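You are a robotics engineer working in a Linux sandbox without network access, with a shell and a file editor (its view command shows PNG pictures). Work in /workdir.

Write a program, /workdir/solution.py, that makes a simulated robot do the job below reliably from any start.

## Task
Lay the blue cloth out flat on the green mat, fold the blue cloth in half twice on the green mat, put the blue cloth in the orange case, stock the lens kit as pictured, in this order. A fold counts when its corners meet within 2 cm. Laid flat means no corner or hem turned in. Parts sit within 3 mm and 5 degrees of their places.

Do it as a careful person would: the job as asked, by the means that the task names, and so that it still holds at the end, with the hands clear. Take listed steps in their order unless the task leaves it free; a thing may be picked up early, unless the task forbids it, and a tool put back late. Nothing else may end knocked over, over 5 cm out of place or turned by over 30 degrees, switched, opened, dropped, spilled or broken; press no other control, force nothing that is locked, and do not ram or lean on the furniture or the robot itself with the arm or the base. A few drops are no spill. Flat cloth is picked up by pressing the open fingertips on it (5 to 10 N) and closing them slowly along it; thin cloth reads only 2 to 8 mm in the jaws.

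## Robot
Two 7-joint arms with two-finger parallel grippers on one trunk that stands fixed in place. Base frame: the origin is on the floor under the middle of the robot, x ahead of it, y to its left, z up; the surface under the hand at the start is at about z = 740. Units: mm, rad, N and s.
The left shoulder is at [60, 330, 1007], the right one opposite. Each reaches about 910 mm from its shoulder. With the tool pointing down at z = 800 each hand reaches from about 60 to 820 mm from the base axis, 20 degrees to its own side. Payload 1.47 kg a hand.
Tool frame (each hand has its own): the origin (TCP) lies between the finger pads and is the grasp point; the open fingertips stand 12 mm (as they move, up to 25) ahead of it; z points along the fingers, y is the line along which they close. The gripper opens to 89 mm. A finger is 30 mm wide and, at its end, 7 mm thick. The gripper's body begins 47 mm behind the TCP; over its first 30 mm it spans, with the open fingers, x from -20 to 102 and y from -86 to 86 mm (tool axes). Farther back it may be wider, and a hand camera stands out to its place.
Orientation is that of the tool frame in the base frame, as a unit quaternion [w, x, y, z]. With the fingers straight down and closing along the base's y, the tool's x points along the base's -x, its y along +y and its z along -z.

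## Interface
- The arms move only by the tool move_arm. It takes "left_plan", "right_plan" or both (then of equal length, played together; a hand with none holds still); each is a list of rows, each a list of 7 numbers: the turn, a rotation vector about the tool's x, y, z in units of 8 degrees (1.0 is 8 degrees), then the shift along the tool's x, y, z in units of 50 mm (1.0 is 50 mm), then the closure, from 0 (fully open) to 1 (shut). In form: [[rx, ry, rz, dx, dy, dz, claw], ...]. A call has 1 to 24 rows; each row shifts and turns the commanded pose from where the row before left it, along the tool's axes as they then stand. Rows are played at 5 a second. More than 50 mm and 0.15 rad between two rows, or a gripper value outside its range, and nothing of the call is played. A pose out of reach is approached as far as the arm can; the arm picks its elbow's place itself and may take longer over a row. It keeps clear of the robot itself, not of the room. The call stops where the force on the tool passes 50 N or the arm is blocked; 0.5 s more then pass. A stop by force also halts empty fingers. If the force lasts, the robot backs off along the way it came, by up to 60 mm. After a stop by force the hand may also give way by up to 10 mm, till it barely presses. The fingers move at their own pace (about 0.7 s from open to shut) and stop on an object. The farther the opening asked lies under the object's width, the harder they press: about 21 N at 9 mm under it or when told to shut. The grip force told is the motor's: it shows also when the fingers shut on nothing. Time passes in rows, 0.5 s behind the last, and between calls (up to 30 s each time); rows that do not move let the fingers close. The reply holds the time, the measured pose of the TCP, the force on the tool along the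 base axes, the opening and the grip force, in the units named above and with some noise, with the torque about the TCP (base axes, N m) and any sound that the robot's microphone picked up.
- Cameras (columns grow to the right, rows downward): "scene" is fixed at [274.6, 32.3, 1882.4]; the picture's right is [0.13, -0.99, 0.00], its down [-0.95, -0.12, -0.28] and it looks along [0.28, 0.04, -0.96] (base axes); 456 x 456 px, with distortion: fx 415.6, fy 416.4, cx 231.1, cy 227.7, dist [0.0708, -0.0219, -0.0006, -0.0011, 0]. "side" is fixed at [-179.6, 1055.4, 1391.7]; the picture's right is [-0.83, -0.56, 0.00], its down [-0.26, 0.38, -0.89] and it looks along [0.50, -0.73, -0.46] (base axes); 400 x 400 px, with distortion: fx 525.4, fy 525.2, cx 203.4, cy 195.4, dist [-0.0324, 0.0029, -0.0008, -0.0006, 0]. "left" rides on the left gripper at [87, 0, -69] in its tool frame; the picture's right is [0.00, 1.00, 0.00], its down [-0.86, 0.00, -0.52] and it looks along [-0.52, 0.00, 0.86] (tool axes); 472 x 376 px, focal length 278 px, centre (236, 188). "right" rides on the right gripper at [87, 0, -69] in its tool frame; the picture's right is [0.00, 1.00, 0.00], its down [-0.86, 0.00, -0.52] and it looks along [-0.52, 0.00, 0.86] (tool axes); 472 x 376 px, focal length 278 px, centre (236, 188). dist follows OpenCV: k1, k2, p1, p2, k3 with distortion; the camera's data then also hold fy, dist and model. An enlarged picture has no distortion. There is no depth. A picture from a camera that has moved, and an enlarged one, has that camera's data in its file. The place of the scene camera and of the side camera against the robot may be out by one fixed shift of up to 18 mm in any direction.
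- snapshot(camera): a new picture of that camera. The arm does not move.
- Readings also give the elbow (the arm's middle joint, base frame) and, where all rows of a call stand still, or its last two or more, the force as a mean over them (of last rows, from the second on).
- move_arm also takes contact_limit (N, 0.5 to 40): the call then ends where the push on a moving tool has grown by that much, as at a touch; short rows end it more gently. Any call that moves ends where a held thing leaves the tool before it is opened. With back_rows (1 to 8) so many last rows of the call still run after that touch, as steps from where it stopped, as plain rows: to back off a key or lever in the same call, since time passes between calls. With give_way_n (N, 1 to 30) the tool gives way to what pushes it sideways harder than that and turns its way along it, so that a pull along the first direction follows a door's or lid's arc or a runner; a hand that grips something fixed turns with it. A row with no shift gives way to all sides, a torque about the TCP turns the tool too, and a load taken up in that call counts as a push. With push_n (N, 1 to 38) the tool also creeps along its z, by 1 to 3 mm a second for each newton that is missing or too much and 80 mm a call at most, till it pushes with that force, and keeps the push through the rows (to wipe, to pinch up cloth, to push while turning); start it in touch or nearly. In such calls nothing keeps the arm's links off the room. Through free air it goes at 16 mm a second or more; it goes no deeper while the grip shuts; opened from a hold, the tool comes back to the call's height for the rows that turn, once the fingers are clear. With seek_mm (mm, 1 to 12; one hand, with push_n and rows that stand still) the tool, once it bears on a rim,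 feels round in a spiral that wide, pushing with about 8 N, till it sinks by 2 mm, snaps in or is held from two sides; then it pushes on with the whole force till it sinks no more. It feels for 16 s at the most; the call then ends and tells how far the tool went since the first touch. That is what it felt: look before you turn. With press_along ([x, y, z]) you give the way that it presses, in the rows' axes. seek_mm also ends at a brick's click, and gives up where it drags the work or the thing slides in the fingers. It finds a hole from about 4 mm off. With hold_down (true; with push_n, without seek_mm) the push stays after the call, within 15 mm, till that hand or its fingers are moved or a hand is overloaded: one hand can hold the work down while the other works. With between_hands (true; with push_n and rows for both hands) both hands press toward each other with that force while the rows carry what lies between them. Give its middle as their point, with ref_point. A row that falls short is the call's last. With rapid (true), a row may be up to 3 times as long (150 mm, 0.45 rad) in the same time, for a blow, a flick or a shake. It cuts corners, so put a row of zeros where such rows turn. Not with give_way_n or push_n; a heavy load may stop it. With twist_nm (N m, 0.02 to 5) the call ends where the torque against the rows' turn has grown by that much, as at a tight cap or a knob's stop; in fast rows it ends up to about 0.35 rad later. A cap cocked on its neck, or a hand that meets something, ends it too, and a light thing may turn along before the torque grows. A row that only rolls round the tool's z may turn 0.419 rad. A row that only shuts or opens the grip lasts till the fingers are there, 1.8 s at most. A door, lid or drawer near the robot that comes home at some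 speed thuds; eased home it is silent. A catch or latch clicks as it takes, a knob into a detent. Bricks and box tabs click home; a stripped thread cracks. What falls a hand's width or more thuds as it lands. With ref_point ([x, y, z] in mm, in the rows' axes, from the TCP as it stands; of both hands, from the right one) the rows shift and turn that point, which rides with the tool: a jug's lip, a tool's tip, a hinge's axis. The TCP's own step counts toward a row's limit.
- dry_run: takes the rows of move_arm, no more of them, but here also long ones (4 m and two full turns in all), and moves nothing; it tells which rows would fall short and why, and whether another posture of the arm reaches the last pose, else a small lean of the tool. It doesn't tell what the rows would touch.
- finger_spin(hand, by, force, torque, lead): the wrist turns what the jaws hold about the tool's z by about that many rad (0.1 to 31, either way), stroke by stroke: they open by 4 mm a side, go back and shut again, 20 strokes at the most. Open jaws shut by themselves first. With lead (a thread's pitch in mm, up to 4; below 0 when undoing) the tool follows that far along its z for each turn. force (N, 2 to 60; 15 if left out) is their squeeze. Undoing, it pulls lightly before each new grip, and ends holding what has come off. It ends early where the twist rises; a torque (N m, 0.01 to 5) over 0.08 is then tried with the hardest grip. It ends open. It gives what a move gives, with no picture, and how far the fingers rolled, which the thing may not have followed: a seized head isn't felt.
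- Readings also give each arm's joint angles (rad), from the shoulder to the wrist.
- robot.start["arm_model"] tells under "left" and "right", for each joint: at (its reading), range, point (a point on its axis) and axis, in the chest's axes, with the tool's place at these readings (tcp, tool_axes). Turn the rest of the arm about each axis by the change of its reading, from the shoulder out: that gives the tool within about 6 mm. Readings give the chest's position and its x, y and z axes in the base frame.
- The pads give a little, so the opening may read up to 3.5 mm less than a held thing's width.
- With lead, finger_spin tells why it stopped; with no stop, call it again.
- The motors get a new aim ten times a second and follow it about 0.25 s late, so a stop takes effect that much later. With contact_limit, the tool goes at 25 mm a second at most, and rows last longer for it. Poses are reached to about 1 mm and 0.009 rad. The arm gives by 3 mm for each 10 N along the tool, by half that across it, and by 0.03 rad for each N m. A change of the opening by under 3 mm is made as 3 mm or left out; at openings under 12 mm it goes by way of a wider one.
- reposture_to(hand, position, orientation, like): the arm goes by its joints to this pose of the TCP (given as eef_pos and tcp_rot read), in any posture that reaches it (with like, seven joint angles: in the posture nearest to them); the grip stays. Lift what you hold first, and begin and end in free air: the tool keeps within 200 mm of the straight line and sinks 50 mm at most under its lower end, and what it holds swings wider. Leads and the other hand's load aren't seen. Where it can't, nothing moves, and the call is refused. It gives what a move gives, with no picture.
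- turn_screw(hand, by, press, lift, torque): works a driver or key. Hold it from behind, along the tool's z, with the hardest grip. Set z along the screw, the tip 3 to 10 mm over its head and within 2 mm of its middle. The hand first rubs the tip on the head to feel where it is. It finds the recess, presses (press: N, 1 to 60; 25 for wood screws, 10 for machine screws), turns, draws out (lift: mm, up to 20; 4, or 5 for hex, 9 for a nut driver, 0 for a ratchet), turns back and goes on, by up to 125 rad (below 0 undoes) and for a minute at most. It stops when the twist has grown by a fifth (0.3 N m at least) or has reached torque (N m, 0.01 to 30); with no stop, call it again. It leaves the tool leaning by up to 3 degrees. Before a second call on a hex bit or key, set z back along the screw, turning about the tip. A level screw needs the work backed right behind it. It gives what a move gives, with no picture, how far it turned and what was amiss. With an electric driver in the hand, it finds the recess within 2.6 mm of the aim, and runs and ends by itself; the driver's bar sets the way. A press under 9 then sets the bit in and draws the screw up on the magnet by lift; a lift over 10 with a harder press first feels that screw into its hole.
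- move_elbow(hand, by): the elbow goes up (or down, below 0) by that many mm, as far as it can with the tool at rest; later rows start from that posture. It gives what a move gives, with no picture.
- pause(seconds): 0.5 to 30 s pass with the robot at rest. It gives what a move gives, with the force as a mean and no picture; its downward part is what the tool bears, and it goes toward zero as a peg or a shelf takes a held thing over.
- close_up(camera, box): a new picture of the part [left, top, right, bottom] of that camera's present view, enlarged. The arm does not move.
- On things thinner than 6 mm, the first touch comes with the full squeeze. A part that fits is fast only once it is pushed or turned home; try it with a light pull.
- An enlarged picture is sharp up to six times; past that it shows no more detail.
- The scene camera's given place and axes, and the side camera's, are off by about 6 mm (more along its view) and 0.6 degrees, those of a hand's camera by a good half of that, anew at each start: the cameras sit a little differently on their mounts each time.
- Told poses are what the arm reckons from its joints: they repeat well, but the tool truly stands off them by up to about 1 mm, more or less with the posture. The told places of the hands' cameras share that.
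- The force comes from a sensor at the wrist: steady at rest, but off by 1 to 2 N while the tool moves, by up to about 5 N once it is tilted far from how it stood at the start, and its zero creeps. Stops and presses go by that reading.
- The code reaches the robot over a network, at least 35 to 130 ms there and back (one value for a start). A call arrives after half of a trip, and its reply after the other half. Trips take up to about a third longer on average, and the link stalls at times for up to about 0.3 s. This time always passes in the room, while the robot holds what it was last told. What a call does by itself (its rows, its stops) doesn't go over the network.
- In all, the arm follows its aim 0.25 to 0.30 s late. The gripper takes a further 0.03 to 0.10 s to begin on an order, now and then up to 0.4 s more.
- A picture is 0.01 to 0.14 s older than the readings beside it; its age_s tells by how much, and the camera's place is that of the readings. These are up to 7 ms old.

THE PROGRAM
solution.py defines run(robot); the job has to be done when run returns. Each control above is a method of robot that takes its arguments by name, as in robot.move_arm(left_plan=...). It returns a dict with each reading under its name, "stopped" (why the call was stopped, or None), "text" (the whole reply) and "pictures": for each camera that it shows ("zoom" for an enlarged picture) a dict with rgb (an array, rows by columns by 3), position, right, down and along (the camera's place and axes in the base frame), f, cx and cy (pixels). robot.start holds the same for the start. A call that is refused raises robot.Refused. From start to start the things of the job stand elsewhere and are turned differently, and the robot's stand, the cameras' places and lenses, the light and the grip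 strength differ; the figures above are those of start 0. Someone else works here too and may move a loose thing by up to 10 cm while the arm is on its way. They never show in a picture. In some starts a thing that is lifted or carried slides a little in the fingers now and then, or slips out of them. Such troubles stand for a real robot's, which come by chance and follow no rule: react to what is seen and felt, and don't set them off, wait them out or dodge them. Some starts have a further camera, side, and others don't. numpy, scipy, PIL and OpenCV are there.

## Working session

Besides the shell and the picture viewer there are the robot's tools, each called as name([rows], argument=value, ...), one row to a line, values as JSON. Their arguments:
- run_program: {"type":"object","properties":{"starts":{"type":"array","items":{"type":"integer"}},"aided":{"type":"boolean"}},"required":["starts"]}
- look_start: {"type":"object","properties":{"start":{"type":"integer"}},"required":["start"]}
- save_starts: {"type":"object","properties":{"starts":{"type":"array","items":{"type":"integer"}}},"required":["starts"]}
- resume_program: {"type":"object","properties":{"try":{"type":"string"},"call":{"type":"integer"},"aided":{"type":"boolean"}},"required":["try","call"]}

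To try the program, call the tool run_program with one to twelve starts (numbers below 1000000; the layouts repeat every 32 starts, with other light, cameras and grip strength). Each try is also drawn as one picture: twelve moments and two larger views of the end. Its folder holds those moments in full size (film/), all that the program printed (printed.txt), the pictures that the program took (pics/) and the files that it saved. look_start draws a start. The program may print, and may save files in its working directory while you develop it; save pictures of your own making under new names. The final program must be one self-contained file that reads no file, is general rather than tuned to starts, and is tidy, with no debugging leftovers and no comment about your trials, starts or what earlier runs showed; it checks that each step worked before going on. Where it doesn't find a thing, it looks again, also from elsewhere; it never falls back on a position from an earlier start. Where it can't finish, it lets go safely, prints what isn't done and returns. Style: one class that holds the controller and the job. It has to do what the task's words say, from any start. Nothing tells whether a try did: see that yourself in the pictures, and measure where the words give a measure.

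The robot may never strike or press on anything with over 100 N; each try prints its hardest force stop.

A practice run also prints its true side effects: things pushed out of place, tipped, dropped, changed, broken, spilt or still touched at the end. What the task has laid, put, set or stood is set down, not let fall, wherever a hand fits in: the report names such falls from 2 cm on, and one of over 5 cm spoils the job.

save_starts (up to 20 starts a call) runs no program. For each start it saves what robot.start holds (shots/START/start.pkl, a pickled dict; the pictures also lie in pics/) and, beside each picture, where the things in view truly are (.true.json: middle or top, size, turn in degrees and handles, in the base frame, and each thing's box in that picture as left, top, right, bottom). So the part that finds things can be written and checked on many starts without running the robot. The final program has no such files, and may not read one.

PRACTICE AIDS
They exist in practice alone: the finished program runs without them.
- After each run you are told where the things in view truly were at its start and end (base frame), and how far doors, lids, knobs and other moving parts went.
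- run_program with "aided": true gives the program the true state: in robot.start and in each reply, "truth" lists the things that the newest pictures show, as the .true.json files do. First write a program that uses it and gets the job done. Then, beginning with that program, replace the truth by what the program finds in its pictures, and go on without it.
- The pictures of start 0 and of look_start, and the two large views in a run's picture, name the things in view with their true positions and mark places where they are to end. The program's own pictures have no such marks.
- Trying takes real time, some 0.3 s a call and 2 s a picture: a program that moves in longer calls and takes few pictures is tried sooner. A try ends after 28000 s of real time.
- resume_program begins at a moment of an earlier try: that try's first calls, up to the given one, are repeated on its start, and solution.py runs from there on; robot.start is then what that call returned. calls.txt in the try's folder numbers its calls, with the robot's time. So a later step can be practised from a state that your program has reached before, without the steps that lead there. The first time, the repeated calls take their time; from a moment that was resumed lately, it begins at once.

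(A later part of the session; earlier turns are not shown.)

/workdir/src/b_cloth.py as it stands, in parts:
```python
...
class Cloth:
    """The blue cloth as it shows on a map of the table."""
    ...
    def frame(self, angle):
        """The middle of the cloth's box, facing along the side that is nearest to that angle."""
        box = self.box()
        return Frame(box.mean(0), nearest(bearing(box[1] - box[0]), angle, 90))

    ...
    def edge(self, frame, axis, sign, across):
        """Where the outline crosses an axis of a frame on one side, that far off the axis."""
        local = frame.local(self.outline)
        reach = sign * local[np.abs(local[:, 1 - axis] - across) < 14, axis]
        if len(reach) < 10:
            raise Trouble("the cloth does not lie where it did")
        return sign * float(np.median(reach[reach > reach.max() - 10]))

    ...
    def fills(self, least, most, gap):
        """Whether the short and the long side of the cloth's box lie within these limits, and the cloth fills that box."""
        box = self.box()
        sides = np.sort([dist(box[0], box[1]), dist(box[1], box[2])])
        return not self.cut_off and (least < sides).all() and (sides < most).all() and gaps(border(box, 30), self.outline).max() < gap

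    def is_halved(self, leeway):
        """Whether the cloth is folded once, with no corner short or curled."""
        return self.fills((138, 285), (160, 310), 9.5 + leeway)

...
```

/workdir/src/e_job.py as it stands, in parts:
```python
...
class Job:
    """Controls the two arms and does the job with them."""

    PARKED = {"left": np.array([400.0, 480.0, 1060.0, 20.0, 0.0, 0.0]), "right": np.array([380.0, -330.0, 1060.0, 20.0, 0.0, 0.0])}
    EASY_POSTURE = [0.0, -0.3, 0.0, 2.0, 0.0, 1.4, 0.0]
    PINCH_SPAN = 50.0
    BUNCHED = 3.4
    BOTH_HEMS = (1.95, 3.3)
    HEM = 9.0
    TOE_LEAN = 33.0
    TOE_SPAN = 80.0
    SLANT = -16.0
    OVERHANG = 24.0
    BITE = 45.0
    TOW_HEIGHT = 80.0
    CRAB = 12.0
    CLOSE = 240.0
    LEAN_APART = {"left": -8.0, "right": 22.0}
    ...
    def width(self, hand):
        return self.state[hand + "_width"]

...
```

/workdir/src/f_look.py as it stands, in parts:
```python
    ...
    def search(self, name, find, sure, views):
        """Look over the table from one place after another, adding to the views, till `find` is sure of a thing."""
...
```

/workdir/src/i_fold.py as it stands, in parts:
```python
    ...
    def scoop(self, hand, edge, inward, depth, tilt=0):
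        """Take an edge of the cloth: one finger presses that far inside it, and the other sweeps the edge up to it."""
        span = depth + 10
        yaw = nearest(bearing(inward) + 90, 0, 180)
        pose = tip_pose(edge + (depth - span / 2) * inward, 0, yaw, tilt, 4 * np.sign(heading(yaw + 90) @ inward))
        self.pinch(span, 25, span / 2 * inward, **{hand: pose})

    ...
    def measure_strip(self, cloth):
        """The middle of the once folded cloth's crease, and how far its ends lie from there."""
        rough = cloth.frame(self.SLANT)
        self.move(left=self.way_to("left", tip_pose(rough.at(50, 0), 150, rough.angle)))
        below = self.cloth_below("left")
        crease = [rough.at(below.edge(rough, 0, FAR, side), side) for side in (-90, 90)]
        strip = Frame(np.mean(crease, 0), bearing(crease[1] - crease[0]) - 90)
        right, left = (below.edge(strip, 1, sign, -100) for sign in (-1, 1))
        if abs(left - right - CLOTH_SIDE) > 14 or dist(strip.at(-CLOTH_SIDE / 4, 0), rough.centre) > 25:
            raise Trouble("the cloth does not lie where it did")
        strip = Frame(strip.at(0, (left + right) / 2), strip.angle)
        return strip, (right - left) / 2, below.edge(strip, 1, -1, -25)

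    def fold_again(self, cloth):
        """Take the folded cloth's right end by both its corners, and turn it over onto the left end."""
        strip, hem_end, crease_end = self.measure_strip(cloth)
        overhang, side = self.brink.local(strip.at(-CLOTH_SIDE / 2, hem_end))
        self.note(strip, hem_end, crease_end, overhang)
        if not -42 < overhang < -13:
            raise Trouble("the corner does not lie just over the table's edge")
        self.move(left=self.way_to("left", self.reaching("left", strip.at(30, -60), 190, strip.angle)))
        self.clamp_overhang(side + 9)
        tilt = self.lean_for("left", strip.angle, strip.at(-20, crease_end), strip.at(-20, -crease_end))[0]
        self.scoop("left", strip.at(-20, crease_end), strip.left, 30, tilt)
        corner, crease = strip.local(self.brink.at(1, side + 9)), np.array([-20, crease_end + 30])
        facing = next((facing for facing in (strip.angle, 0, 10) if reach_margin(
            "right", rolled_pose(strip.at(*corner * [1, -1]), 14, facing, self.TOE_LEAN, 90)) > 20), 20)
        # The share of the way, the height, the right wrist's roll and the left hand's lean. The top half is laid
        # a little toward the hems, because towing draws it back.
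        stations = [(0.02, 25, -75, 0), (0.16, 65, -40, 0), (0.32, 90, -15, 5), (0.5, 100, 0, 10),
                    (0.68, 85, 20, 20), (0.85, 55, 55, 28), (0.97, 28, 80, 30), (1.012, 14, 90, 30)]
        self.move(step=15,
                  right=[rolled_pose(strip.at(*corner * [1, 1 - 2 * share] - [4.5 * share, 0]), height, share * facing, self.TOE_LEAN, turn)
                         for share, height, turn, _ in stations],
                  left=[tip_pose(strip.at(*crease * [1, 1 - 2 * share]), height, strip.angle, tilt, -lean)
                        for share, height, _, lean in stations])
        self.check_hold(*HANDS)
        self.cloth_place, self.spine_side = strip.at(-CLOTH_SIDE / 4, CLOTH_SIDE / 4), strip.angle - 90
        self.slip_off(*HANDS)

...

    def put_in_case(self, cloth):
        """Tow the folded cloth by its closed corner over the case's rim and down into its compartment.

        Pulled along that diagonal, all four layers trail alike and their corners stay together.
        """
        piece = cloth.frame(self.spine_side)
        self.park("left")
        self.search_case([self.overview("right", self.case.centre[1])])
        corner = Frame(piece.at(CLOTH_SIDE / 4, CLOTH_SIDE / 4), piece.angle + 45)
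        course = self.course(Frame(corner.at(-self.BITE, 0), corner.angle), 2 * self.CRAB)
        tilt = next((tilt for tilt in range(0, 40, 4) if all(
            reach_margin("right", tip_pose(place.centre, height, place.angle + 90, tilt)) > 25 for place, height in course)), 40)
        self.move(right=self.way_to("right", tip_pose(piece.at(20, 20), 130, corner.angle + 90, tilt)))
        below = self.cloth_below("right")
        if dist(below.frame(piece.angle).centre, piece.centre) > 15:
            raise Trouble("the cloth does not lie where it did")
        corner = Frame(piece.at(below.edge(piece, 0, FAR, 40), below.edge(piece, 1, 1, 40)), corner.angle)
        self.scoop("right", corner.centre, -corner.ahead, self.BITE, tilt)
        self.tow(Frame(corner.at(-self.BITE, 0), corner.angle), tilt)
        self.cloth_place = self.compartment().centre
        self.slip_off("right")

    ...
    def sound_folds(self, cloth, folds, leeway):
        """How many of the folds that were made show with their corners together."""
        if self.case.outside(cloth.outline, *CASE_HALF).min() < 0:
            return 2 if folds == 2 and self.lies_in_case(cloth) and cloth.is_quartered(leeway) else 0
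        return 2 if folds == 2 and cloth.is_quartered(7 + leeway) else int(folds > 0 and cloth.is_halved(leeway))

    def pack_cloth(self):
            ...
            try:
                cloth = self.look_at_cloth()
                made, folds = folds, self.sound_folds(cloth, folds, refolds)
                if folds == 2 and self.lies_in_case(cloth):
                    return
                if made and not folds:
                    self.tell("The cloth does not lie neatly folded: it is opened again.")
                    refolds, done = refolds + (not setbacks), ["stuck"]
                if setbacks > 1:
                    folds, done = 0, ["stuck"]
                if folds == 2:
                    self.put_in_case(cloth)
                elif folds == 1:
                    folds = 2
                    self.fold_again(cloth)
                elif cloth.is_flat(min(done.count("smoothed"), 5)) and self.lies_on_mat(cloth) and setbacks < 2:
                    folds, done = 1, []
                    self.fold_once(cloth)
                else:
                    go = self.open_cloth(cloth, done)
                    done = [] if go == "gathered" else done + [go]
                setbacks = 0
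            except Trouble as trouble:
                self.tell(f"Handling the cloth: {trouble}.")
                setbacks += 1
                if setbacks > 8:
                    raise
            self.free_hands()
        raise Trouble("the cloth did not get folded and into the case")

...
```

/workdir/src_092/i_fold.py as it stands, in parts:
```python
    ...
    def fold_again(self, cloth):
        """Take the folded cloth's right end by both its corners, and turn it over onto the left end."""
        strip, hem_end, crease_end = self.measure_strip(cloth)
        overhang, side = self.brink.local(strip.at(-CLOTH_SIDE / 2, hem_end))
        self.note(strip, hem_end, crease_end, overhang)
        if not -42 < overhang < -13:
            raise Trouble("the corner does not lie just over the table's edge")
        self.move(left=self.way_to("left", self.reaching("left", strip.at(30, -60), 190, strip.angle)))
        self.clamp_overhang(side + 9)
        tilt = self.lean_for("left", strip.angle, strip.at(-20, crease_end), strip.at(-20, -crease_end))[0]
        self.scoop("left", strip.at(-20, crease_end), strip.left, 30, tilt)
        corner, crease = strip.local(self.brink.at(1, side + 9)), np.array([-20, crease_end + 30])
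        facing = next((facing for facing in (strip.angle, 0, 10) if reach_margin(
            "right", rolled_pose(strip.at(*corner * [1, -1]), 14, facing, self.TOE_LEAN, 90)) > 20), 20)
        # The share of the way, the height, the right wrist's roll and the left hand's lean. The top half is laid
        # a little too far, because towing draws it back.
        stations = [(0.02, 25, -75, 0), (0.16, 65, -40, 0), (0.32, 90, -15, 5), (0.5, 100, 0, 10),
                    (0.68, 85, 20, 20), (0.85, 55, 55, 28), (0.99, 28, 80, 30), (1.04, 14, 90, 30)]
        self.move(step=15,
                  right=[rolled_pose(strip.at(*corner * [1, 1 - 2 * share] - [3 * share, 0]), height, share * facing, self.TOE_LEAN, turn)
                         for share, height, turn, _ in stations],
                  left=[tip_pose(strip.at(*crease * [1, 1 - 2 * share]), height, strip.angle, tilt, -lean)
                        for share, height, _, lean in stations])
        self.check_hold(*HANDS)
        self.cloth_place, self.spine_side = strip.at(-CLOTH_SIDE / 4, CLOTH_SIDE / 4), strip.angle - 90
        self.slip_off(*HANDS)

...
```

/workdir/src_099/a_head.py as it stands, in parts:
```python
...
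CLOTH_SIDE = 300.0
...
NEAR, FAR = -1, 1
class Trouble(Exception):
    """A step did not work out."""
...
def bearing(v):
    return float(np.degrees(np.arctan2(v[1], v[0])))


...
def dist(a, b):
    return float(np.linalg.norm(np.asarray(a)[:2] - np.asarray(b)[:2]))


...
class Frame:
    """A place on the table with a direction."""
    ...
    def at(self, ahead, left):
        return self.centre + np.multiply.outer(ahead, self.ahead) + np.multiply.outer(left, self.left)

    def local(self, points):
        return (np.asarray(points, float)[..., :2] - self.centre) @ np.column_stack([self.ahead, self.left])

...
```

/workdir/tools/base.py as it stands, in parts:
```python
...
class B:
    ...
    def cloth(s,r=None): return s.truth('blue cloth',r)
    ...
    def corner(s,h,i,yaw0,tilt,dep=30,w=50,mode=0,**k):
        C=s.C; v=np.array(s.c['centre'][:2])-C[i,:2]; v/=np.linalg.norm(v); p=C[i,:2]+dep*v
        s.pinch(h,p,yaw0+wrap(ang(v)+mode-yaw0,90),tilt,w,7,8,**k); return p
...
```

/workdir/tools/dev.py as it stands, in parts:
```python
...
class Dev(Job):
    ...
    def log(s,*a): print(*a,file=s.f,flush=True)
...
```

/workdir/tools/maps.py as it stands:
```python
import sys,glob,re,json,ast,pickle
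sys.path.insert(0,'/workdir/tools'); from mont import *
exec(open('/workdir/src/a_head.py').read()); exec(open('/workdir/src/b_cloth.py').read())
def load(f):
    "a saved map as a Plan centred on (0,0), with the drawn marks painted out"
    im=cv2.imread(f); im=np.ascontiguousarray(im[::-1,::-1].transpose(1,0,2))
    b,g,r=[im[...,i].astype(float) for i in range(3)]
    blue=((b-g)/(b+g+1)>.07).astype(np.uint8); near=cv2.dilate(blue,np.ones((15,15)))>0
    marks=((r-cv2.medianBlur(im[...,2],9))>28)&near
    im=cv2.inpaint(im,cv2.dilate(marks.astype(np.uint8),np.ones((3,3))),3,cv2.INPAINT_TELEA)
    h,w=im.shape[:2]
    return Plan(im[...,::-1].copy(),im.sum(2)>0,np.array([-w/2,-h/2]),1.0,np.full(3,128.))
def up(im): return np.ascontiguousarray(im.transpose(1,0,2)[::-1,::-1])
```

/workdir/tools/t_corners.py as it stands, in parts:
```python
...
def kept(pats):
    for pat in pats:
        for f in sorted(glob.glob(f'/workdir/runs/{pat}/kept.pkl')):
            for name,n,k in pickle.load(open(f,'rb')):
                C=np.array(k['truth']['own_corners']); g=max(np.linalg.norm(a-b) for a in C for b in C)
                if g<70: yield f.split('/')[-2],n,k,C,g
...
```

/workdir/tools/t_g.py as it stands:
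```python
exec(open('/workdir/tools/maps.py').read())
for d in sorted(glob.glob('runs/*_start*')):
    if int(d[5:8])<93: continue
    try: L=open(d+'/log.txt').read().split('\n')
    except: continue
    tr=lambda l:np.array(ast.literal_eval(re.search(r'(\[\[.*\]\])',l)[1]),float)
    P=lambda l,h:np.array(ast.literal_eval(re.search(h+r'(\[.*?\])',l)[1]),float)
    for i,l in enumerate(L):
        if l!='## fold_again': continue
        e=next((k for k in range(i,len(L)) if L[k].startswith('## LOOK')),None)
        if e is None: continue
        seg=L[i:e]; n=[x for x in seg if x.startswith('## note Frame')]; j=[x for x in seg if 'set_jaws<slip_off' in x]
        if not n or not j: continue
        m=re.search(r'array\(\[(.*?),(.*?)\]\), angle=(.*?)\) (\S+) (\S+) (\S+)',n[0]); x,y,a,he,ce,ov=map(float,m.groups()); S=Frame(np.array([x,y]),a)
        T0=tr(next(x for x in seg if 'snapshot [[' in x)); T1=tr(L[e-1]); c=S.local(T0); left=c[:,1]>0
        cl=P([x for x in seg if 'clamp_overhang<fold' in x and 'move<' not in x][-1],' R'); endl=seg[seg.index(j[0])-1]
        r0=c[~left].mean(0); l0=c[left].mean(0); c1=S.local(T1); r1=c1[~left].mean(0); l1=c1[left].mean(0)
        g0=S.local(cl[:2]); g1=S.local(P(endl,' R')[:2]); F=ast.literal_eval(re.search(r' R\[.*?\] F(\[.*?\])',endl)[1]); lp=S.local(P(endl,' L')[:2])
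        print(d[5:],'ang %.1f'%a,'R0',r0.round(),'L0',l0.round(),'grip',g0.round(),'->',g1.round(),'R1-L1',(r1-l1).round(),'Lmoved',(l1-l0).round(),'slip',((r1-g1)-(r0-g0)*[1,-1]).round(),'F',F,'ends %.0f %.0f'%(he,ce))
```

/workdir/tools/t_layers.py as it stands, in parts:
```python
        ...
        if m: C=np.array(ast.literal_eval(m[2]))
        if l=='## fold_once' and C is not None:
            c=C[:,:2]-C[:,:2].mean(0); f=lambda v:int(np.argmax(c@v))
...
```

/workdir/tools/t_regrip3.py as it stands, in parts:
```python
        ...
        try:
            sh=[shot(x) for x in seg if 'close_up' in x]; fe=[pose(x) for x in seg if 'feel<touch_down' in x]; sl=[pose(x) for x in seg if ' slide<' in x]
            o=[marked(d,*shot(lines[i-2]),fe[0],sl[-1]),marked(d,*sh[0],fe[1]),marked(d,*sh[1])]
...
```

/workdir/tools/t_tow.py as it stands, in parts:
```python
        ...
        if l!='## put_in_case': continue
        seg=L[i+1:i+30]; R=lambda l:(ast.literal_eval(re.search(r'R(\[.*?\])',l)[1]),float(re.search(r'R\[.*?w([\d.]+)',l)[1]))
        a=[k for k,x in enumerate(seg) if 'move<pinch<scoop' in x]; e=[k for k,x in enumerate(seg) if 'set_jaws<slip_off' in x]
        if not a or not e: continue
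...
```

View /workdir/view/a.png

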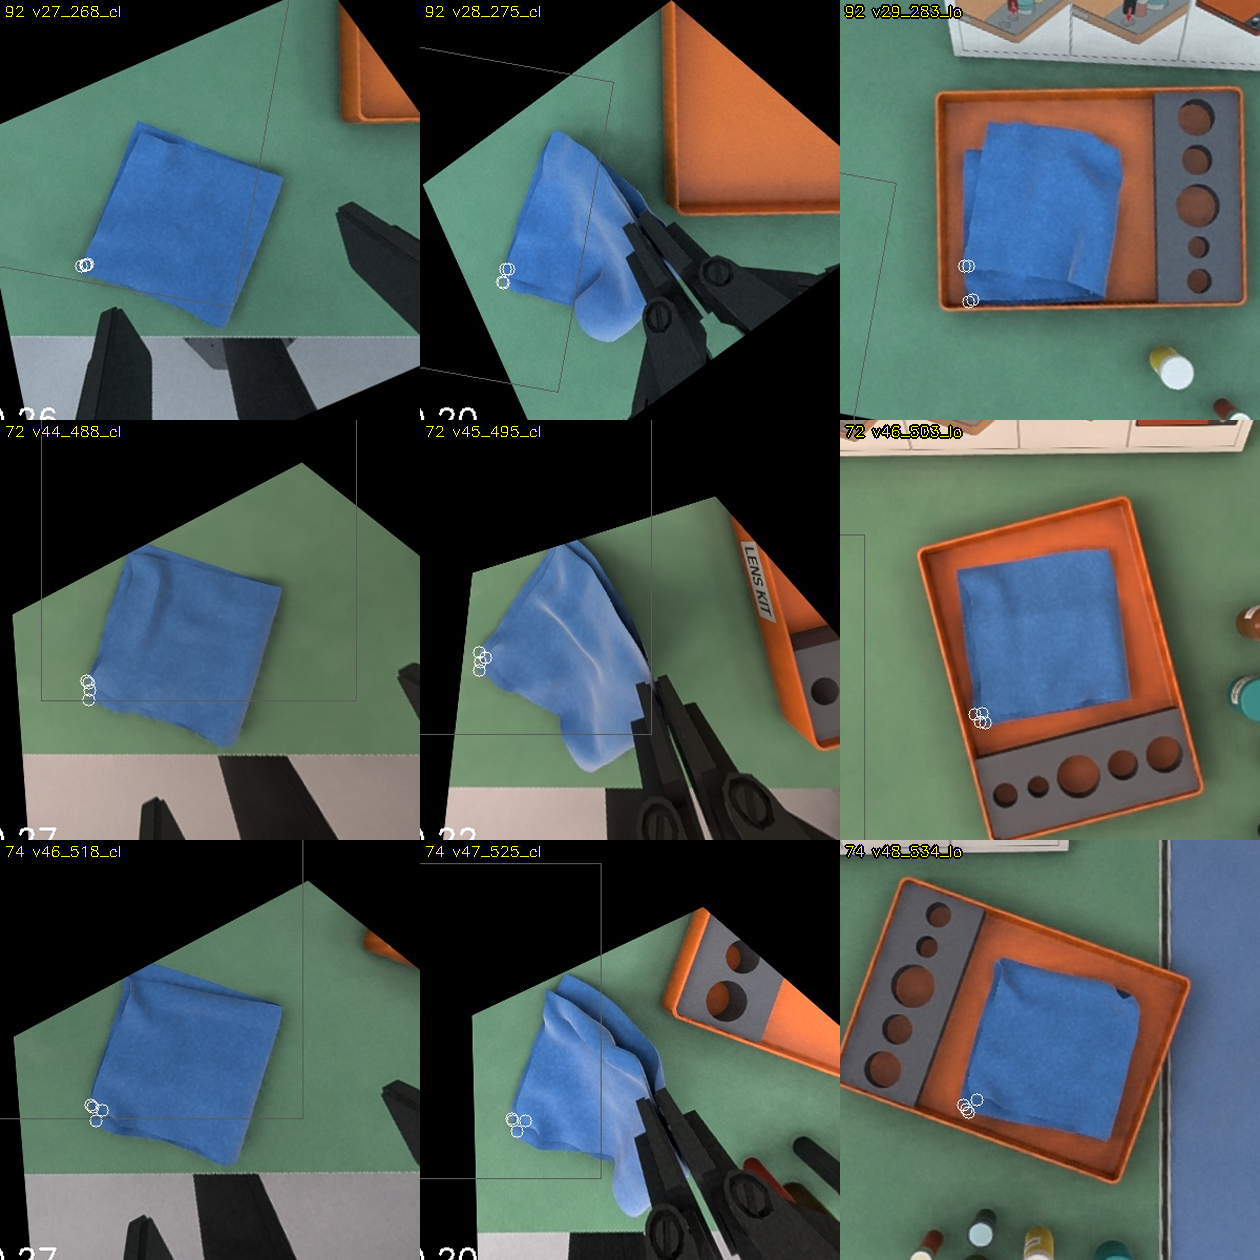

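```bash
cd /workdir && cat > tools/t_f.py <<'E'
exec(open('/workdir/tools/maps.py').read())
for d in sorted(glob.glob('runs/*_start*')):
    if int(d[5:8])<int(sys.argv[1]): continue
    try: L=open(d+'/log.txt').read().split('\n')
    except: continue
    for i,l in enumerate(L):
        if l!='## fold_once': continue
        e=next((k for k in range(i,len(L)) if L[k].startswith('## LOOK')),None)
        if e is None: continue
        seg=L[i:e]; W=lambda l:re.findall(r' w([\d.]+)',l); F=lambda l:[x.replace(' ','') for x in re.findall(r'F(\[.*?\])',l)]; P=lambda l:[ast.literal_eval(x) for x in re.findall(r'[LR](\[.*?\]) F',l)]
        p=[x for x in seg if ' pinch<fold_once' in x]; m=[x for x in seg if 'move<pinch' in x]; c=[x for x in seg if 'move<carry' in x]; fe=[x for x in seg if 'feel<touch' in x]
        if not c: continue
        s0=dist(P(fe[0])[0],P(fe[1])[0]); drift=[(np.array(P(p[-1])[k][:2])-P(fe[k])[0][:2]).tolist() for k in (0,1)]
        print(d[5:],re.sub(r'.*gaps \[(\d+), (\d+).*( gap \d+).*',r'F\1,\2\3',L[e]),'| n',len(p),'w',*W(p[-1]),'F',*F(p[-1]),'tilt',[q[4] for q in P(p[-1])],'span %.0f'%s0,'drift',str(drift).replace(' ',''),'| lifted',*W(m[0]),'| laid',*W(c[-1]),*F(c[-1]),[q[4] for q in P(c[-1])])
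E
python3 tools/t_f.py 83
```

```text
083_start0 F11,12 gap 7 | n 1 w 1.9 1.9 F [-2,1,7] [-1,0,6] tilt [0, 0] span 247 drift [[0,-1],[2,1]] | lifted 1.9 1.9 | laid 1.9 1.9 [0,1,0] [-1,0,0] [0, 0]
083_start1 F6,6 gap 6 | n 1 w 2.1 2.1 F [1,-1,8] [1,0,7] tilt [0, 0] span 247 drift [[2,1],[2,1]] | lifted 2.1 2.1 | laid 2.1 2.1 [2,0,0] [1,0,1] [0, 0]
083_start31 F4,4 gap 7 | n 1 w 2.1 2.1 F [-2,0,7] [1,0,6] tilt [0, 10] span 250 drift [[0,0],[2,2]] | lifted 2.1 2.1 | laid 2.1 2.1 [-1,-1,0] [0,0,0] [0, 10]
085_start13 F9,13 gap 8 | n 1 w 1.9 5.1 F [-1,2,7] [0,0,6] tilt [1, 0] span 246 drift [[1,0],[0,1]] | lifted 1.9 1.9 | laid 1.9 1.9 [0,1,0] [0,0,0] [0, 0]
085_start2 F8,8 gap 8 | n 1 w 2.0 2.0 F [-2,0,8] [1,1,6] tilt [0, 0] span 246 drift [[1,-1],[1,1]] | lifted 2.0 2.0 | laid 2.0 2.0 [-1,-1,0] [0,0,0] [0, 0]
093_start17 F6,14 gap 6 | n 1 w 1.9 1.9 F [-1,0,6] [0,-1,6] tilt [0, 0] span 251 drift [[1,-1],[1,1]] | lifted 1.9 1.9 | laid 1.9 1.9 [1,0,1] [0,-1,0] [0, 0]
093_start20 F1,2 gap 6 | n 1 w 2.0 2.0 F [0,-1,6] [0,0,7] tilt [0, 10] span 246 drift [[2,0],[1,3]] | lifted 2.0 2.0 | laid 2.0 2.0 [0,0,0] [1,1,-1] [0, 10]
093_start21 F1,9 gap 5 | n 1 w 2.0 7.1 F [-2,0,7] [-2,1,7] tilt [0, 15] span 252 drift [[1,0],[0,5]] | lifted 2.0 1.7 | laid 2.0 1.7 [0,0,1] [0,0,-2] [0, 15]
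093_start22 F8,10 gap 7 | n 1 w 2.2 1.9 F [-1,0,6] [0,1,8] tilt [0, 0] span 249 drift [[0,0],[1,1]] | lifted 2.2 1.9 | laid 2.2 1.9 [0,0,0] [0,0,0] [0, 0]
093_start28 F15,49 gap 33 | n 1 w 2.3 2.0 F [-2,0,7] [2,1,7] tilt [0, 10] span 244 drift [[2,0],[3,1]] | lifted 2.3 2.0 | laid 2.3 2.0 [0,-1,-1] [0,2,0] [0, 10]
095_start41 F2,5 gap 5 | n 1 w 2.0 2.0 F [0,0,7] [0,1,6] tilt [0, 0] span 247 drift [[2,-1],[1,0]] | lifted 2.0 2.0 | laid 2.0 2.0 [0,-1,0] [0,0,0] [0, 0]
095_start51 F5,9 gap 5 | n 1 w 2.1 2.1 F [-3,1,6] [-1,1,7] tilt [0, 1] span 247 drift [[1,1],[0,0]] | lifted 2.1 2.1 | laid 2.1 2.1 [0,0,0] [-1,0,0] [0, 2]
099_start43 F8,12 gap 7 | n 1 w 2.0 2.0 F [-1,0,7] [-1,0,7] tilt [0, 0] span 250 drift [[1,-1],[1,1]] | lifted 2.0 2.0 | laid 2.0 2.0 [0,0,1] [-1,0,0] [0, 0]
099_start44 F3,22 gap 10 | n 1 w 2.0 2.0 F [-2,1,6] [-2,0,6] tilt [0, 0] span 247 drift [[1,-1],[0,1]] | lifted 2.0 2.0 | laid 2.0 2.0 [0,0,0] [0,0,0] [0, 1]
099_start45 F9,20 gap 12 | n 1 w 2.0 2.0 F [-1,-1,7] [-1,0,7] tilt [0, 0] span 252 drift [[2,0],[1,2]] | lifted 2.0 2.0 | laid 2.0 2.0 [0,-1,-1] [1,1,1] [0, 0]
099_start46 F10,11 gap 7 | n 1 w 2.0 2.0 F [-2,0,6] [-1,-1,7] tilt [0, 0] span 250 drift [[1,-1],[0,1]] | lifted 2.0 2.0 | laid 2.0 2.0 [0,0,1] [0,0,0] [0, 0]
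099_start50 F4,5 gap 7 | n 1 w 1.9 1.9 F [-1,-1,8] [-2,1,7] tilt [0, 0] span 250 drift [[2,0],[-1,1]] | lifted 1.9 1.9 | laid 1.9 1.9 [0,0,0] [0,0,0] [0, 0]
102_start71 F1,5 gap 8 | n 1 w 2.0 2.0 F [-2,0,9] [0,0,6] tilt [0, 0] span 246 drift [[2,0],[0,1]] | lifted 2.0 2.0 | laid 2.0 2.0 [0,0,0] [0,-1,-1] [0, 0]
102_start71 F7,11 gap 17 | n 1 w 2.0 2.0 F [-3,0,8] [-1,0,6] tilt [0, 0] span 244 drift [[0,0],[0,0]] | lifted 2.0 2.0 | laid 2.0 2.0 [0,0,0] [0,0,0] [0, 0]
102_start71 F15,34 gap 18 | n 1 w 6.7 2.0 F [-1,1,8] [0,0,6] tilt [0, 0] span 246 drift [[2,0],[1,1]] | lifted 1.7 2.0 | laid 1.7 2.0 [0,1,0] [0,0,0] [0, 0]
102_start72 F9,20 gap 11 | n 1 w 2.0 2.0 F [-2,-1,7] [-2,0,8] tilt [0, 0] span 249 drift [[1,0],[0,1]] | lifted 2.0 2.0 | laid 2.0 2.0 [-1,-2,-1] [-1,-1,0] [0, 0]
102_start72 F8,13 gap 4 | n 1 w 2.0 2.0 F [-2,0,5] [-1,0,8] tilt [0, 0] span 248 drift [[1,0],[1,0]] | lifted 2.0 2.0 | laid 2.0 2.0 [-1,-1,-1] [0,-2,0] [0, 0]
102_start72 F3,5 gap 6 | n 1 w 2.0 2.0 F [-3,0,7] [-1,0,7] tilt [0, 0] span 248 drift [[1,1],[1,1]] | lifted 2.0 2.0 | laid 2.0 2.0 [-2,-1,-1] [0,-1,1] [0, 0]
102_start74 F10,15 gap 16 | n 1 w 2.0 2.0 F [2,-1,7] [0,0,8] tilt [0, 0] span 248 drift [[1,-1],[2,1]] | lifted 2.0 2.0 | laid 2.0 2.0 [0,-1,1] [0,0,0] [0, 0]
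102_start74 F5,13 gap 8 | n 1 w 2.0 2.0 F [0,0,7] [-1,0,7] tilt [0, 0] span 246 drift [[1,0],[-1,2]] | lifted 2.0 2.0 | laid 2.0 2.0 [0,0,0] [0,0,0] [0, 0]
102_start92 F3,12 gap 7 | n 1 w 2.0 2.8 F [-2,0,8] [0,-1,8] tilt [0, 15] span 250 drift [[1,1],[1,2]] | lifted 2.0 2.0 | laid 2.0 2.0 [0,0,0] [0,0,0] [0, 15]
102_start92 F1,11 gap 7 | n 1 w 2.0 2.0 F [0,0,8] [-2,-1,8] tilt [0, 10] span 246 drift [[2,0],[1,2]] | lifted 2.0 2.0 | laid 2.0 2.0 [0,0,0] [0,0,0] [0, 10]
```

```bash
cd /workdir && cat > tools/t_g2.py <<'E'
exec(open('/workdir/tools/maps.py').read())
X=[]
for d in sorted(glob.glob('runs/*_start*')):
    if int(d[5:8])<93: continue
    try: L=open(d+'/log.txt').read().split('\n'); K=pickle.load(open(d+'/kept.pkl','rb'))
    except Exception as e: continue
    tr=lambda l:np.array(ast.literal_eval(re.search(r'(\[\[.*\]\])',l)[1]),float)
    for i,l in enumerate(L):
        if l!='## fold_again': continue
        e=next((k for k in range(i,len(L)) if L[k].startswith('## LOOK')),None)
        if e is None: continue
        seg=L[i:e]; n=[x for x in seg if x.startswith('## note Frame')]; j=[x for x in seg if 'set_jaws<slip_off' in x]
        if not n or not j: continue
        m=re.search(r'array\(\[(.*?),(.*?)\]\), angle=(.*?)\) (\S+) (\S+) (\S+)',n[0]); x,y,a,he,ce,ov=map(float,m.groups()); S=Frame(np.array([x,y]),a)
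        call=int(seg[1].split()[0]); k=[k for k in K if k[1]<call][-1][2]; cl=Cloth.__new__(Cloth); cl.outline=k['cl']
        T0=tr(next(x for x in seg if 'snapshot [[' in x)); T1=tr(L[e-1]); c=S.local(T0); left=c[:,1]>0; c1=S.local(T1); out=(c1[~left].mean(0)-c1[left].mean(0))
        crease=[S.at(cl.edge(S,0,FAR,s),s) for s in (-90,90)]; S2=Frame(np.mean(crease,0),bearing(crease[1]-crease[0])-90)
        h=[cl.edge(S2,0,NEAR,s) for s in (-130,-90,-50,0,50,90,130)]
        print(d[5:],'dang %.1f'%(S2.angle-a),np.round(h).astype(int),'true R0-L0 %.0f'%(c[~left].mean(0)-c[left].mean(0))[0],'out',out.round(),'ov %.0f'%ov); X.append([*h,S2.angle-a,out[0]])
X=np.array(X)
for a,b in ((0,6),(1,6),(2,6),(1,5),(0,5)):
    f=X[:,a]-X[:,b]; p=np.polyfit(f,X[:,-1],1); print(a,b,p.round(2),'res %.1f'%np.std(X[:,-1]-np.polyval(p,f)),'of %.1f'%X[:,-1].std(),'mean f %.1f'%f.mean())
E
python3 tools/t_g2.py
```

```text
093_start17 dang 0.9 [-149 -149 -149 -148 -148 -147 -147] true R0-L0 4 out [-5.  4.] ov -24
093_start20 dang 0.7 [-146 -146 -147 -148 -147 -147 -145] true R0-L0 6 out [8. 6.] ov -23
093_start21 dang 0.4 [-144 -147 -147 -147 -147 -146 -145] true R0-L0 -0 out [-1.  4.] ov -34
093_start22 dang 0.6 [-147 -149 -150 -150 -150 -148 -148] true R0-L0 2 out [-3.  8.] ov -26
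095_start41 dang 0.3 [-146 -147 -147 -147 -146 -145 -145] true R0-L0 0 out [-8.  0.] ov -26
099_start43 dang 1.0 [-147 -148 -148 -149 -148 -147 -145] true R0-L0 6 out [-4.  4.] ov -25
099_start44 dang 0.8 [-143 -146 -147 -148 -148 -147 -146] true R0-L0 13 out [ 1. -7.] ov -26
099_start45 dang 0.7 [-145 -146 -147 -147 -148 -147 -147] true R0-L0 14 out [ 4. -2.] ov -32
099_start46 dang 1.2 [-146 -147 -148 -148 -148 -147 -147] true R0-L0 6 out [2. 3.] ov -26
099_start50 dang -0.1 [-147 -148 -148 -148 -148 -147 -147] true R0-L0 3 out [-8.  5.] ov -26
102_start71 dang -0.9 [-147 -148 -147 -147 -147 -146 -145] true R0-L0 -7 out [-18.  -2.] ov -23
102_start72 dang -0.7 [-148 -147 -147 -147 -147 -147 -147] true R0-L0 -5 out [-16.  -5.] ov -25
102_start72 dang 0.1 [-148 -148 -147 -147 -147 -147 -147] true R0-L0 -1 out [-5. -2.] ov -25
102_start74 dang 0.3 [-145 -147 -148 -148 -148 -146 -145] true R0-L0 5 out [-7. -9.] ov -23
102_start92 dang 0.9 [-146 -148 -148 -148 -149 -147 -146] true R0-L0 6 out [-2.  2.] ov -23
0 6 [ 2.7  -3.63] res 5.2 of 6.5 mean f -0.2
1 6 [ 2.58 -1.15] res 5.8 of 6.5 mean f -1.1
2 6 [ 0.31 -3.58] res 6.5 of 6.5 mean f -1.6
1 5 [ 4.51 -2.49] res 5.2 of 6.5 mean f -0.4
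0 5 [ 3.25 -6.08] res 4.8 of 6.5 mean f 0.6
```

```bash
cd /workdir && python3 - <<'E'
s=open('tools/t_g2.py').read()
a=s.index("        h=[cl.edge")
s=s[:a]+'''        def ang(sign,ss):
            p=[cl.edge(S,0,sign,q) for q in ss]; return -np.degrees(np.arctan(np.polyfit(ss,p,1)[0]))
        X.append([ang(FAR,(-90,90)),ang(FAR,(-120,-60,0,60,120)),ang(NEAR,(-120,-60,0,60,120)),ang(NEAR,(-125,125)),ang(NEAR,(-90,110)),cl.frame(a).angle-a,out[0],out[1]])
X=np.array(X); X=np.c_[(X[:,1]+X[:,2])/2,X]; print(X.round(1))
for k in range(7): r=X[:,-2]-5.0*X[:,k]; print(k,'mean %.1f sd %.1f'%(r.mean(),r.std()),'slope %.1f'%np.polyfit(X[:,k],X[:,-2],1)[0])
'''
open('tools/t_g3.py','w').write(s)
E
python3 tools/t_g3.py
```

```text
[[  0.6   0.9   0.8   0.3   0.3   0.3   0.8  -5.4   4.2]
 [  0.6   0.7   0.6   0.7   0.6   0.9   0.7   7.6   6.2]
 [  0.4   0.4   0.4   0.5   0.5   0.1   0.6  -1.4   4.3]
 [  0.5   0.6   0.5   0.6   0.8   0.4   0.5  -3.4   8.4]
 [ -0.    0.3   0.1  -0.1  -0.1  -0.4   0.1  -7.9   0.3]
 [  0.8   1.    0.9   0.6   0.5   0.5   1.   -3.8   4.1]
 [  1.    0.8   0.9   1.1   1.2   0.5   1.    0.9  -6.5]
 [  0.9   0.7   0.8   1.1   1.1   1.    1.2   4.4  -2.3]
 [  1.2   1.2   1.2   1.2   1.4   1.1   1.2   2.3   2.8]
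 [ -0.1  -0.1   0.   -0.3  -0.1  -0.2  -0.   -7.6   4.6]
 [ -1.   -0.9  -0.7  -1.4  -1.3  -1.5  -0.7 -17.6  -2. ]
 [ -0.8  -0.7  -0.7  -0.9  -1.   -0.6  -0.9 -15.6  -5.4]
 [  0.1   0.1   0.3  -0.   -0.1   0.1   0.3  -5.1  -2. ]
 [  0.2   0.3   0.3   0.1   0.3  -0.1   0.5  -6.7  -9.2]
 [  0.8   0.9   0.8   0.8   0.8   0.6   0.8  -1.6   2.1]]
0 mean -5.8 sd 4.1 slope 9.5
1 mean -6.2 sd 4.5 slope 9.2
2 mean -6.1 sd 4.6 slope 10.2
3 mean -5.5 sd 3.6 slope 8.5
4 mean -5.7 sd 3.7 slope 7.9
5 mean -5.0 sd 3.7 slope 9.4
6 mean -6.4 sd 4.1 slope 9.4
```

```bash
cd /workdir && nproc; for d in runs/093* runs/099* runs/102*; do echo $d $(stat -c '%w' $d | cut -c12-19) $(stat -c '%y' $d/pics/000_scene.png | cut -c12-19) $(stat -c '%y' $d/v01* | cut -c12-19) $(stat -c '%y' $d/log.txt | cut -c12-19) $(stat -c '%y' $d/film.png | cut -c12-19) $(tail -1 $d/printed.txt | awk '{print $NF}') $(tail -1 $d/calls.txt); done
```

```text
2
runs/093_start15 15:11:01 00:00:00 15:11:46 16:06:05 00:00:00 3300s 379 1030.0 s move_arm
runs/093_start17 15:11:03 00:00:00 15:12:17 15:52:37 00:00:00 2491s 405 933.1 s move_arm
runs/093_start19 15:12:06 00:00:00 15:12:52 16:10:16 00:00:00 3488s 373 1056.7 s move_arm
runs/093_start20 15:11:03 00:00:00 15:11:50 15:46:05 00:00:00 2099s 400 867.0 s snapshot
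runs/093_start21 15:12:25 00:00:00 15:13:10 15:40:35 00:00:00 1689s 405 875.9 s snapshot
runs/093_start22 15:11:02 00:00:00 15:11:50 15:37:51 00:00:00 1605s 345 683.5 s snapshot
runs/093_start23 15:12:36 00:00:00 15:13:18 16:03:53 00:00:00 3075s 368 945.5 s move_arm
runs/093_start25 15:11:02 00:00:00 15:11:50 15:56:24 00:00:00 2719s 349 903.9 s move_arm
runs/093_start26 15:11:02 00:00:00 15:11:50 15:38:26 00:00:00 1640s 408 916.6 s move_arm
runs/093_start28 15:12:15 00:00:00 15:12:59 15:47:29 00:00:00 2113s 339 915.0 s move_arm
runs/099_start43 18:25:22 00:00:00 18:26:21 18:48:14 00:00:00 1371s 343 699.7 s snapshot
runs/099_start44 18:25:24 00:00:00 18:26:26 19:07:03 00:00:00 2498s 401 1003.7 s move_arm
runs/099_start45 18:25:23 00:00:00 18:26:15 18:42:39 00:00:00 1035s 301 583.7 s snapshot
runs/099_start46 18:25:25 00:00:00 18:26:38 18:44:03 00:00:00 1117s 306 607.8 s snapshot
runs/099_start47 18:25:25 00:00:00 18:26:27 18:59:27 00:00:00 2041s 417 1002.4 s move_arm
runs/099_start50 18:25:23 00:00:00 18:26:26 18:43:52 00:00:00 1108s 278 565.5 s snapshot
runs/102_start71 19:42:31 00:00:00 19:43:12 20:37:37 00:00:00 3305s 608 1503.0 s move_arm
runs/102_start72 19:42:32 00:00:00 19:43:15 20:28:00 00:00:00 2727s 633 1386.0 s snapshot
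runs/102_start74 19:42:26 00:00:00 19:43:04 20:33:27 00:00:00 3060s 637 1469.7 s snapshot
runs/102_start92 19:42:29 00:00:00 19:43:14 20:36:22 00:00:00 3232s 574 1522.8 s move_arm
```

```bash
cd /workdir && cp -r src src_102 && python3 - <<'E'
p='src/b_cloth.py'; s=open(p).read()
s=s.replace('''    def is_halved(self, leeway):
        """Whether the cloth is folded once, with no corner short or curled."""
        return self.fills((138, 285), (160, 310), 9.5 + leeway)''','''    def is_halved(self):
        return self.fills((138, 285), (158, 310), 24)''')
open(p,'w').write(s)
p='src/e_job.py'; s=open(p).read()
s=s.replace("    BOTH_HEMS = (1.95, 3.3)\n","    BOTH_HEMS = (1.95, 3.3)\n    ALL_LAYERS = 2.15\n")
open(p,'w').write(s)
p='src/i_fold.py'; s=open(p).read()
s=s.replace("cloth.is_halved(leeway)","cloth.is_halved()")
s=s.replace('''        """The middle of the once folded cloth's crease, and how far its ends lie from there."""
        rough = cloth.frame(self.SLANT)
''','''        """The middle of the once folded cloth's crease, facing away from its hems, and how far its ends lie from there."""
        rough = cloth.frame(self.SLANT)
        hem = [rough.at(cloth.edge(rough, 0, NEAR, side), side) for side in (-120, 120)]
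''')
s=s.replace('''        strip = Frame(np.mean(crease, 0), bearing(crease[1] - crease[0]) - 90)
''','''        strip = Frame(np.mean(crease, 0), bearing(hem[1] - hem[0]) - 90)
''')
s=s.replace('''        if abs(left - right - CLOTH_SIDE) > 14 or dist(strip.at(-CLOTH_SIDE / 4, 0), rough.centre) > 25:
''','''        if (abs(left - right - CLOTH_SIDE) > 14 or dist(strip.at(-CLOTH_SIDE / 4, 0), rough.centre) > 25
                or abs((crease[1] - crease[0]) @ strip.ahead) > 14):
''')
s=s.replace("[4.5 * share, 0]","[3 * share, 0]")
s=s.replace("    def put_in_case(self, cloth):","    def put_in_case(self, cloth, setbacks):")
s=s.replace('''        self.scoop("right", corner.centre, -corner.ahead, self.BITE, tilt)
''','''        self.scoop("right", corner.centre, -corner.ahead, self.BITE, tilt)
        if self.width("right") < self.ALL_LAYERS and setbacks < 2:
            raise Trouble("the fingers did not get all the layers")
''')
s=s.replace("self.put_in_case(cloth)","self.put_in_case(cloth, setbacks)")
s=s.replace("if setbacks > 1:","if setbacks > 2:").replace("and setbacks < 2:\n                    folds, done = 1","and setbacks < 3:\n                    folds, done = 1").replace("if setbacks > 8:","if setbacks > 9:")
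open(p,'w').write(s)
E
sed -n '/def fold_again/,/def tow/p;/def lies_on_mat/,/def prepare/p' src/i_fold.py; grep -n "hem is out" -B12 -A3 runs/102_start92/log.txt | cut -c1-170 | head -40
```

```text
    def fold_again(self, cloth):
        """Take the folded cloth's right end by both its corners, and turn it over onto the left end."""
        strip, hem_end, crease_end = self.measure_strip(cloth)
        overhang, side = self.brink.local(strip.at(-CLOTH_SIDE / 2, hem_end))
        self.note(strip, hem_end, crease_end, overhang)
        if not -42 < overhang < -13:
            raise Trouble("the corner does not lie just over the table's edge")
        self.move(left=self.way_to("left", self.reaching("left", strip.at(30, -60), 190, strip.angle)))
        self.clamp_overhang(side + 9)
        tilt = self.lean_for("left", strip.angle, strip.at(-20, crease_end), strip.at(-20, -crease_end))[0]
        self.scoop("left", strip.at(-20, crease_end), strip.left, 30, tilt)
        corner, crease = strip.local(self.brink.at(1, side + 9)), np.array([-20, crease_end + 30])
        facing = next((facing for facing in (strip.angle, 0, 10) if reach_margin(
            "right", rolled_pose(strip.at(*corner * [1, -1]), 14, facing, self.TOE_LEAN, 90)) > 20), 20)
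        # The share of the way, the height, the right wrist's roll and the left hand's lean. The top half is laid
        # a little toward the hems, because towing draws it back.
        stations = [(0.02, 25, -75, 0), (0.16, 65, -40, 0), (0.32, 90, -15, 5), (0.5, 100, 0, 10),
                    (0.68, 85, 20, 20), (0.85, 55, 55, 28), (0.97, 28, 80, 30), (1.012, 14, 90, 30)]
        self.move(step=15,
                  right=[rolled_pose(strip.at(*corner * [1, 1 - 2 * share] - [3 * share, 0]), height, share * facing, self.TOE_LEAN, turn)
                         for share, height, turn, _ in stations],
                  left=[tip_pose(strip.at(*crease * [1, 1 - 2 * share]), height, strip.angle, tilt, -lean)
                        for share, height, _, lean in stations])
        self.check_hold(*HANDS)
        self.cloth_place, self.spine_side = strip.at(-CLOTH_SIDE / 4, CLOTH_SIDE / 4), strip.angle - 90
        self.slip_off(*HANDS)

    def tow(self, start, tilt):
    def lies_on_mat(self, cloth):
        x, y = cloth.outline.T
        return x.min() > self.front + 3 and y.max() < self.left_edge - 3 and self.case.outside(cloth.outline, *CASE_HALF).min() > 0

    def lies_in_case(self, cloth):
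        return self.compartment().outside(cloth.outline, 100, 100).max() < 0

    def sound_folds(self, cloth, folds, leeway):
        """How many of the folds that were made show with their corners together."""
        if self.case.outside(cloth.outline, *CASE_HALF).min() < 0:
            return 2 if folds == 2 and self.lies_in_case(cloth) and cloth.is_quartered(leeway) else 0
        return 2 if folds == 2 and cloth.is_quartered(7 + leeway) else int(folds > 0 and cloth.is_halved())

    def pack_cloth(self):
        """Look at the cloth and take it one step further, till it lies folded in the case. A poor fold is made anew."""
        folds, refolds, setbacks, done = 0, 0, 0, []
        for _ in range(200):
            try:
                cloth = self.look_at_cloth()
                made, folds = folds, self.sound_folds(cloth, folds, refolds)
                if folds == 2 and self.lies_in_case(cloth):
                    return
                if made and not folds:
                    self.tell("The cloth does not lie neatly folded: it is opened again.")
                    refolds, done = refolds + (not setbacks), ["stuck"]
                if setbacks > 2:
                    folds, done = 0, ["stuck"]
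                if folds == 2:
                    self.put_in_case(cloth, setbacks)
                elif folds == 1:
                    folds = 2
                    self.fold_again(cloth)
                elif cloth.is_flat(min(done.count("smoothed"), 5)) and self.lies_on_mat(cloth) and setbacks < 3:
                    folds, done = 1, []
                    self.fold_once(cloth)
                else:
                    go = self.open_cloth(cloth, done)
                    done = [] if go == "gathered" else done + [go]
                setbacks = 0
            except Trouble as trouble:
                self.tell(f"Handling the cloth: {trouble}.")
                setbacks += 1
                if setbacks > 9:
                    raise
            self.free_hands()
        raise Trouble("the cloth did not get folded and into the case")

    # ------------------------------------------------------------------------------ the whole job

    def prepare(self):
131-## LOOK open 0.69 gaps [126, 232, 240, 241, 255, 350] sides [271.0, 270.0] gap 65 area 0.68 top 28.0
132-## widen
133-124 t318 move<touch_down<slide L[678, 377, 25, 80, -8, 0] F[0, 0, 0] w0.0 q[-0.1, 0.7, 0.0, 0.1, 1.2] R[650, 211, 27, 80, 40, 0] F[0, 0, 0] w0.0 q[0.4, 1.2, 0.5, 0.2,
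134-125 t320 feel<touch_down<slide L[680, 376, 1, 80, -8, 0] F[0, 0, 1] w0.0 q[-0.1, 0.8, 0.0, 0.1, 1.2] stopped in row 4 (left hand): the force on the tool changed by as
135-126 t322 feel<touch_down<slide R[653, 211, 3, 80, 40, 0] F[0, 0, 1] w0.0 q[0.4, 1.2, 0.5, 0.2, -1.1] stopped in row 4 (right hand): the force on the tool changed by a
136-127 t325 slide<widen<open_cloth L[688, 430, 0, 80, -8, 0] F[-1, -2, 5] w0.0 q[-0.2, 0.8, 0.0, 0.1, 1.1] R[646, 183, 2, 80, 41, 0] F[1, 6, 11] w0.0 q[0.3, 1.1, 0.6, 0.
137-128 t327 move<slide<widen L[687, 431, 125, 80, -8, 0] F[0, 0, 0] w0.0 q[-0.2, 0.7, 0.0, 0.1, 1.2] R[647, 178, 118, 80, 40, 0] F[0, 0, 0] w0.0 q[0.3, 0.9, 0.5, 0.2, -1
138-129 t328 move<put_cloth_down<free_hands R[647, 179, 130, 80, 40, 0] F[0, 0, 0] w0.0 q[0.3, 0.9, 0.5, 0.2, -1.0] 
139-130 t333 move<park<look_at_cloth R[379, -330, 296, 20, 0, 0] F[0, 0, 0] w88.8 q[-0.1, -0.6, 0.1, 0.1, -0.4] 
140-131 t337 move<look_down<look_at_cloth L[548, 290, 461, -10, 19, 0] F[0, 0, 0] w88.8 q[-0.1, -0.1, 0.1, 0.1, -0.1] 
141-133 close_up [[462, 427, 740], [422, 206, 741], [648, 290, 777], [705, 444, 741]] 0.73 777.0
142-## LOOK open 0.73 gaps [168, 224, 233, 243, 243, 369] sides [268.0, 284.0] gap 60 area 0.71 top 37.0
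143:## TELL Handling the cloth: the hem is out of the right hand's reach.
144-134 t340 move<look_down<look_at_cloth L[547, 290, 459, -10, 19, 0] F[0, 0, 0] w88.8 q[-0.1, -0.1, 0.1, 0.1, -0.1] 
145-136 close_up [[462, 427, 740], [422, 206, 741], [648, 290, 777], [705, 444, 741]] 0.73 777.0
146-## LOOK open 0.73 gaps [168, 224, 233, 243, 243, 369] sides [268.0, 284.0] gap 60 area 0.71 top 37.0
147:## TELL Handling the cloth: the hem is out of the right hand's reach.
148-137 t343 move<look_down<look_at_cloth L[547, 290, 459, -10, 19, 0] F[0, 0, 0] w88.8 q[-0.1, -0.1, 0.1, 0.1, -0.1] 
149-139 close_up [[462, 427, 740], [422, 206, 741], [648, 290, 777], [705, 444, 741]] 0.73 777.0
150-## LOOK open 0.73 gaps [168, 224, 233, 243, 243, 369] sides [268.0, 284.0] gap 60 area 0.71 top 37.0
```

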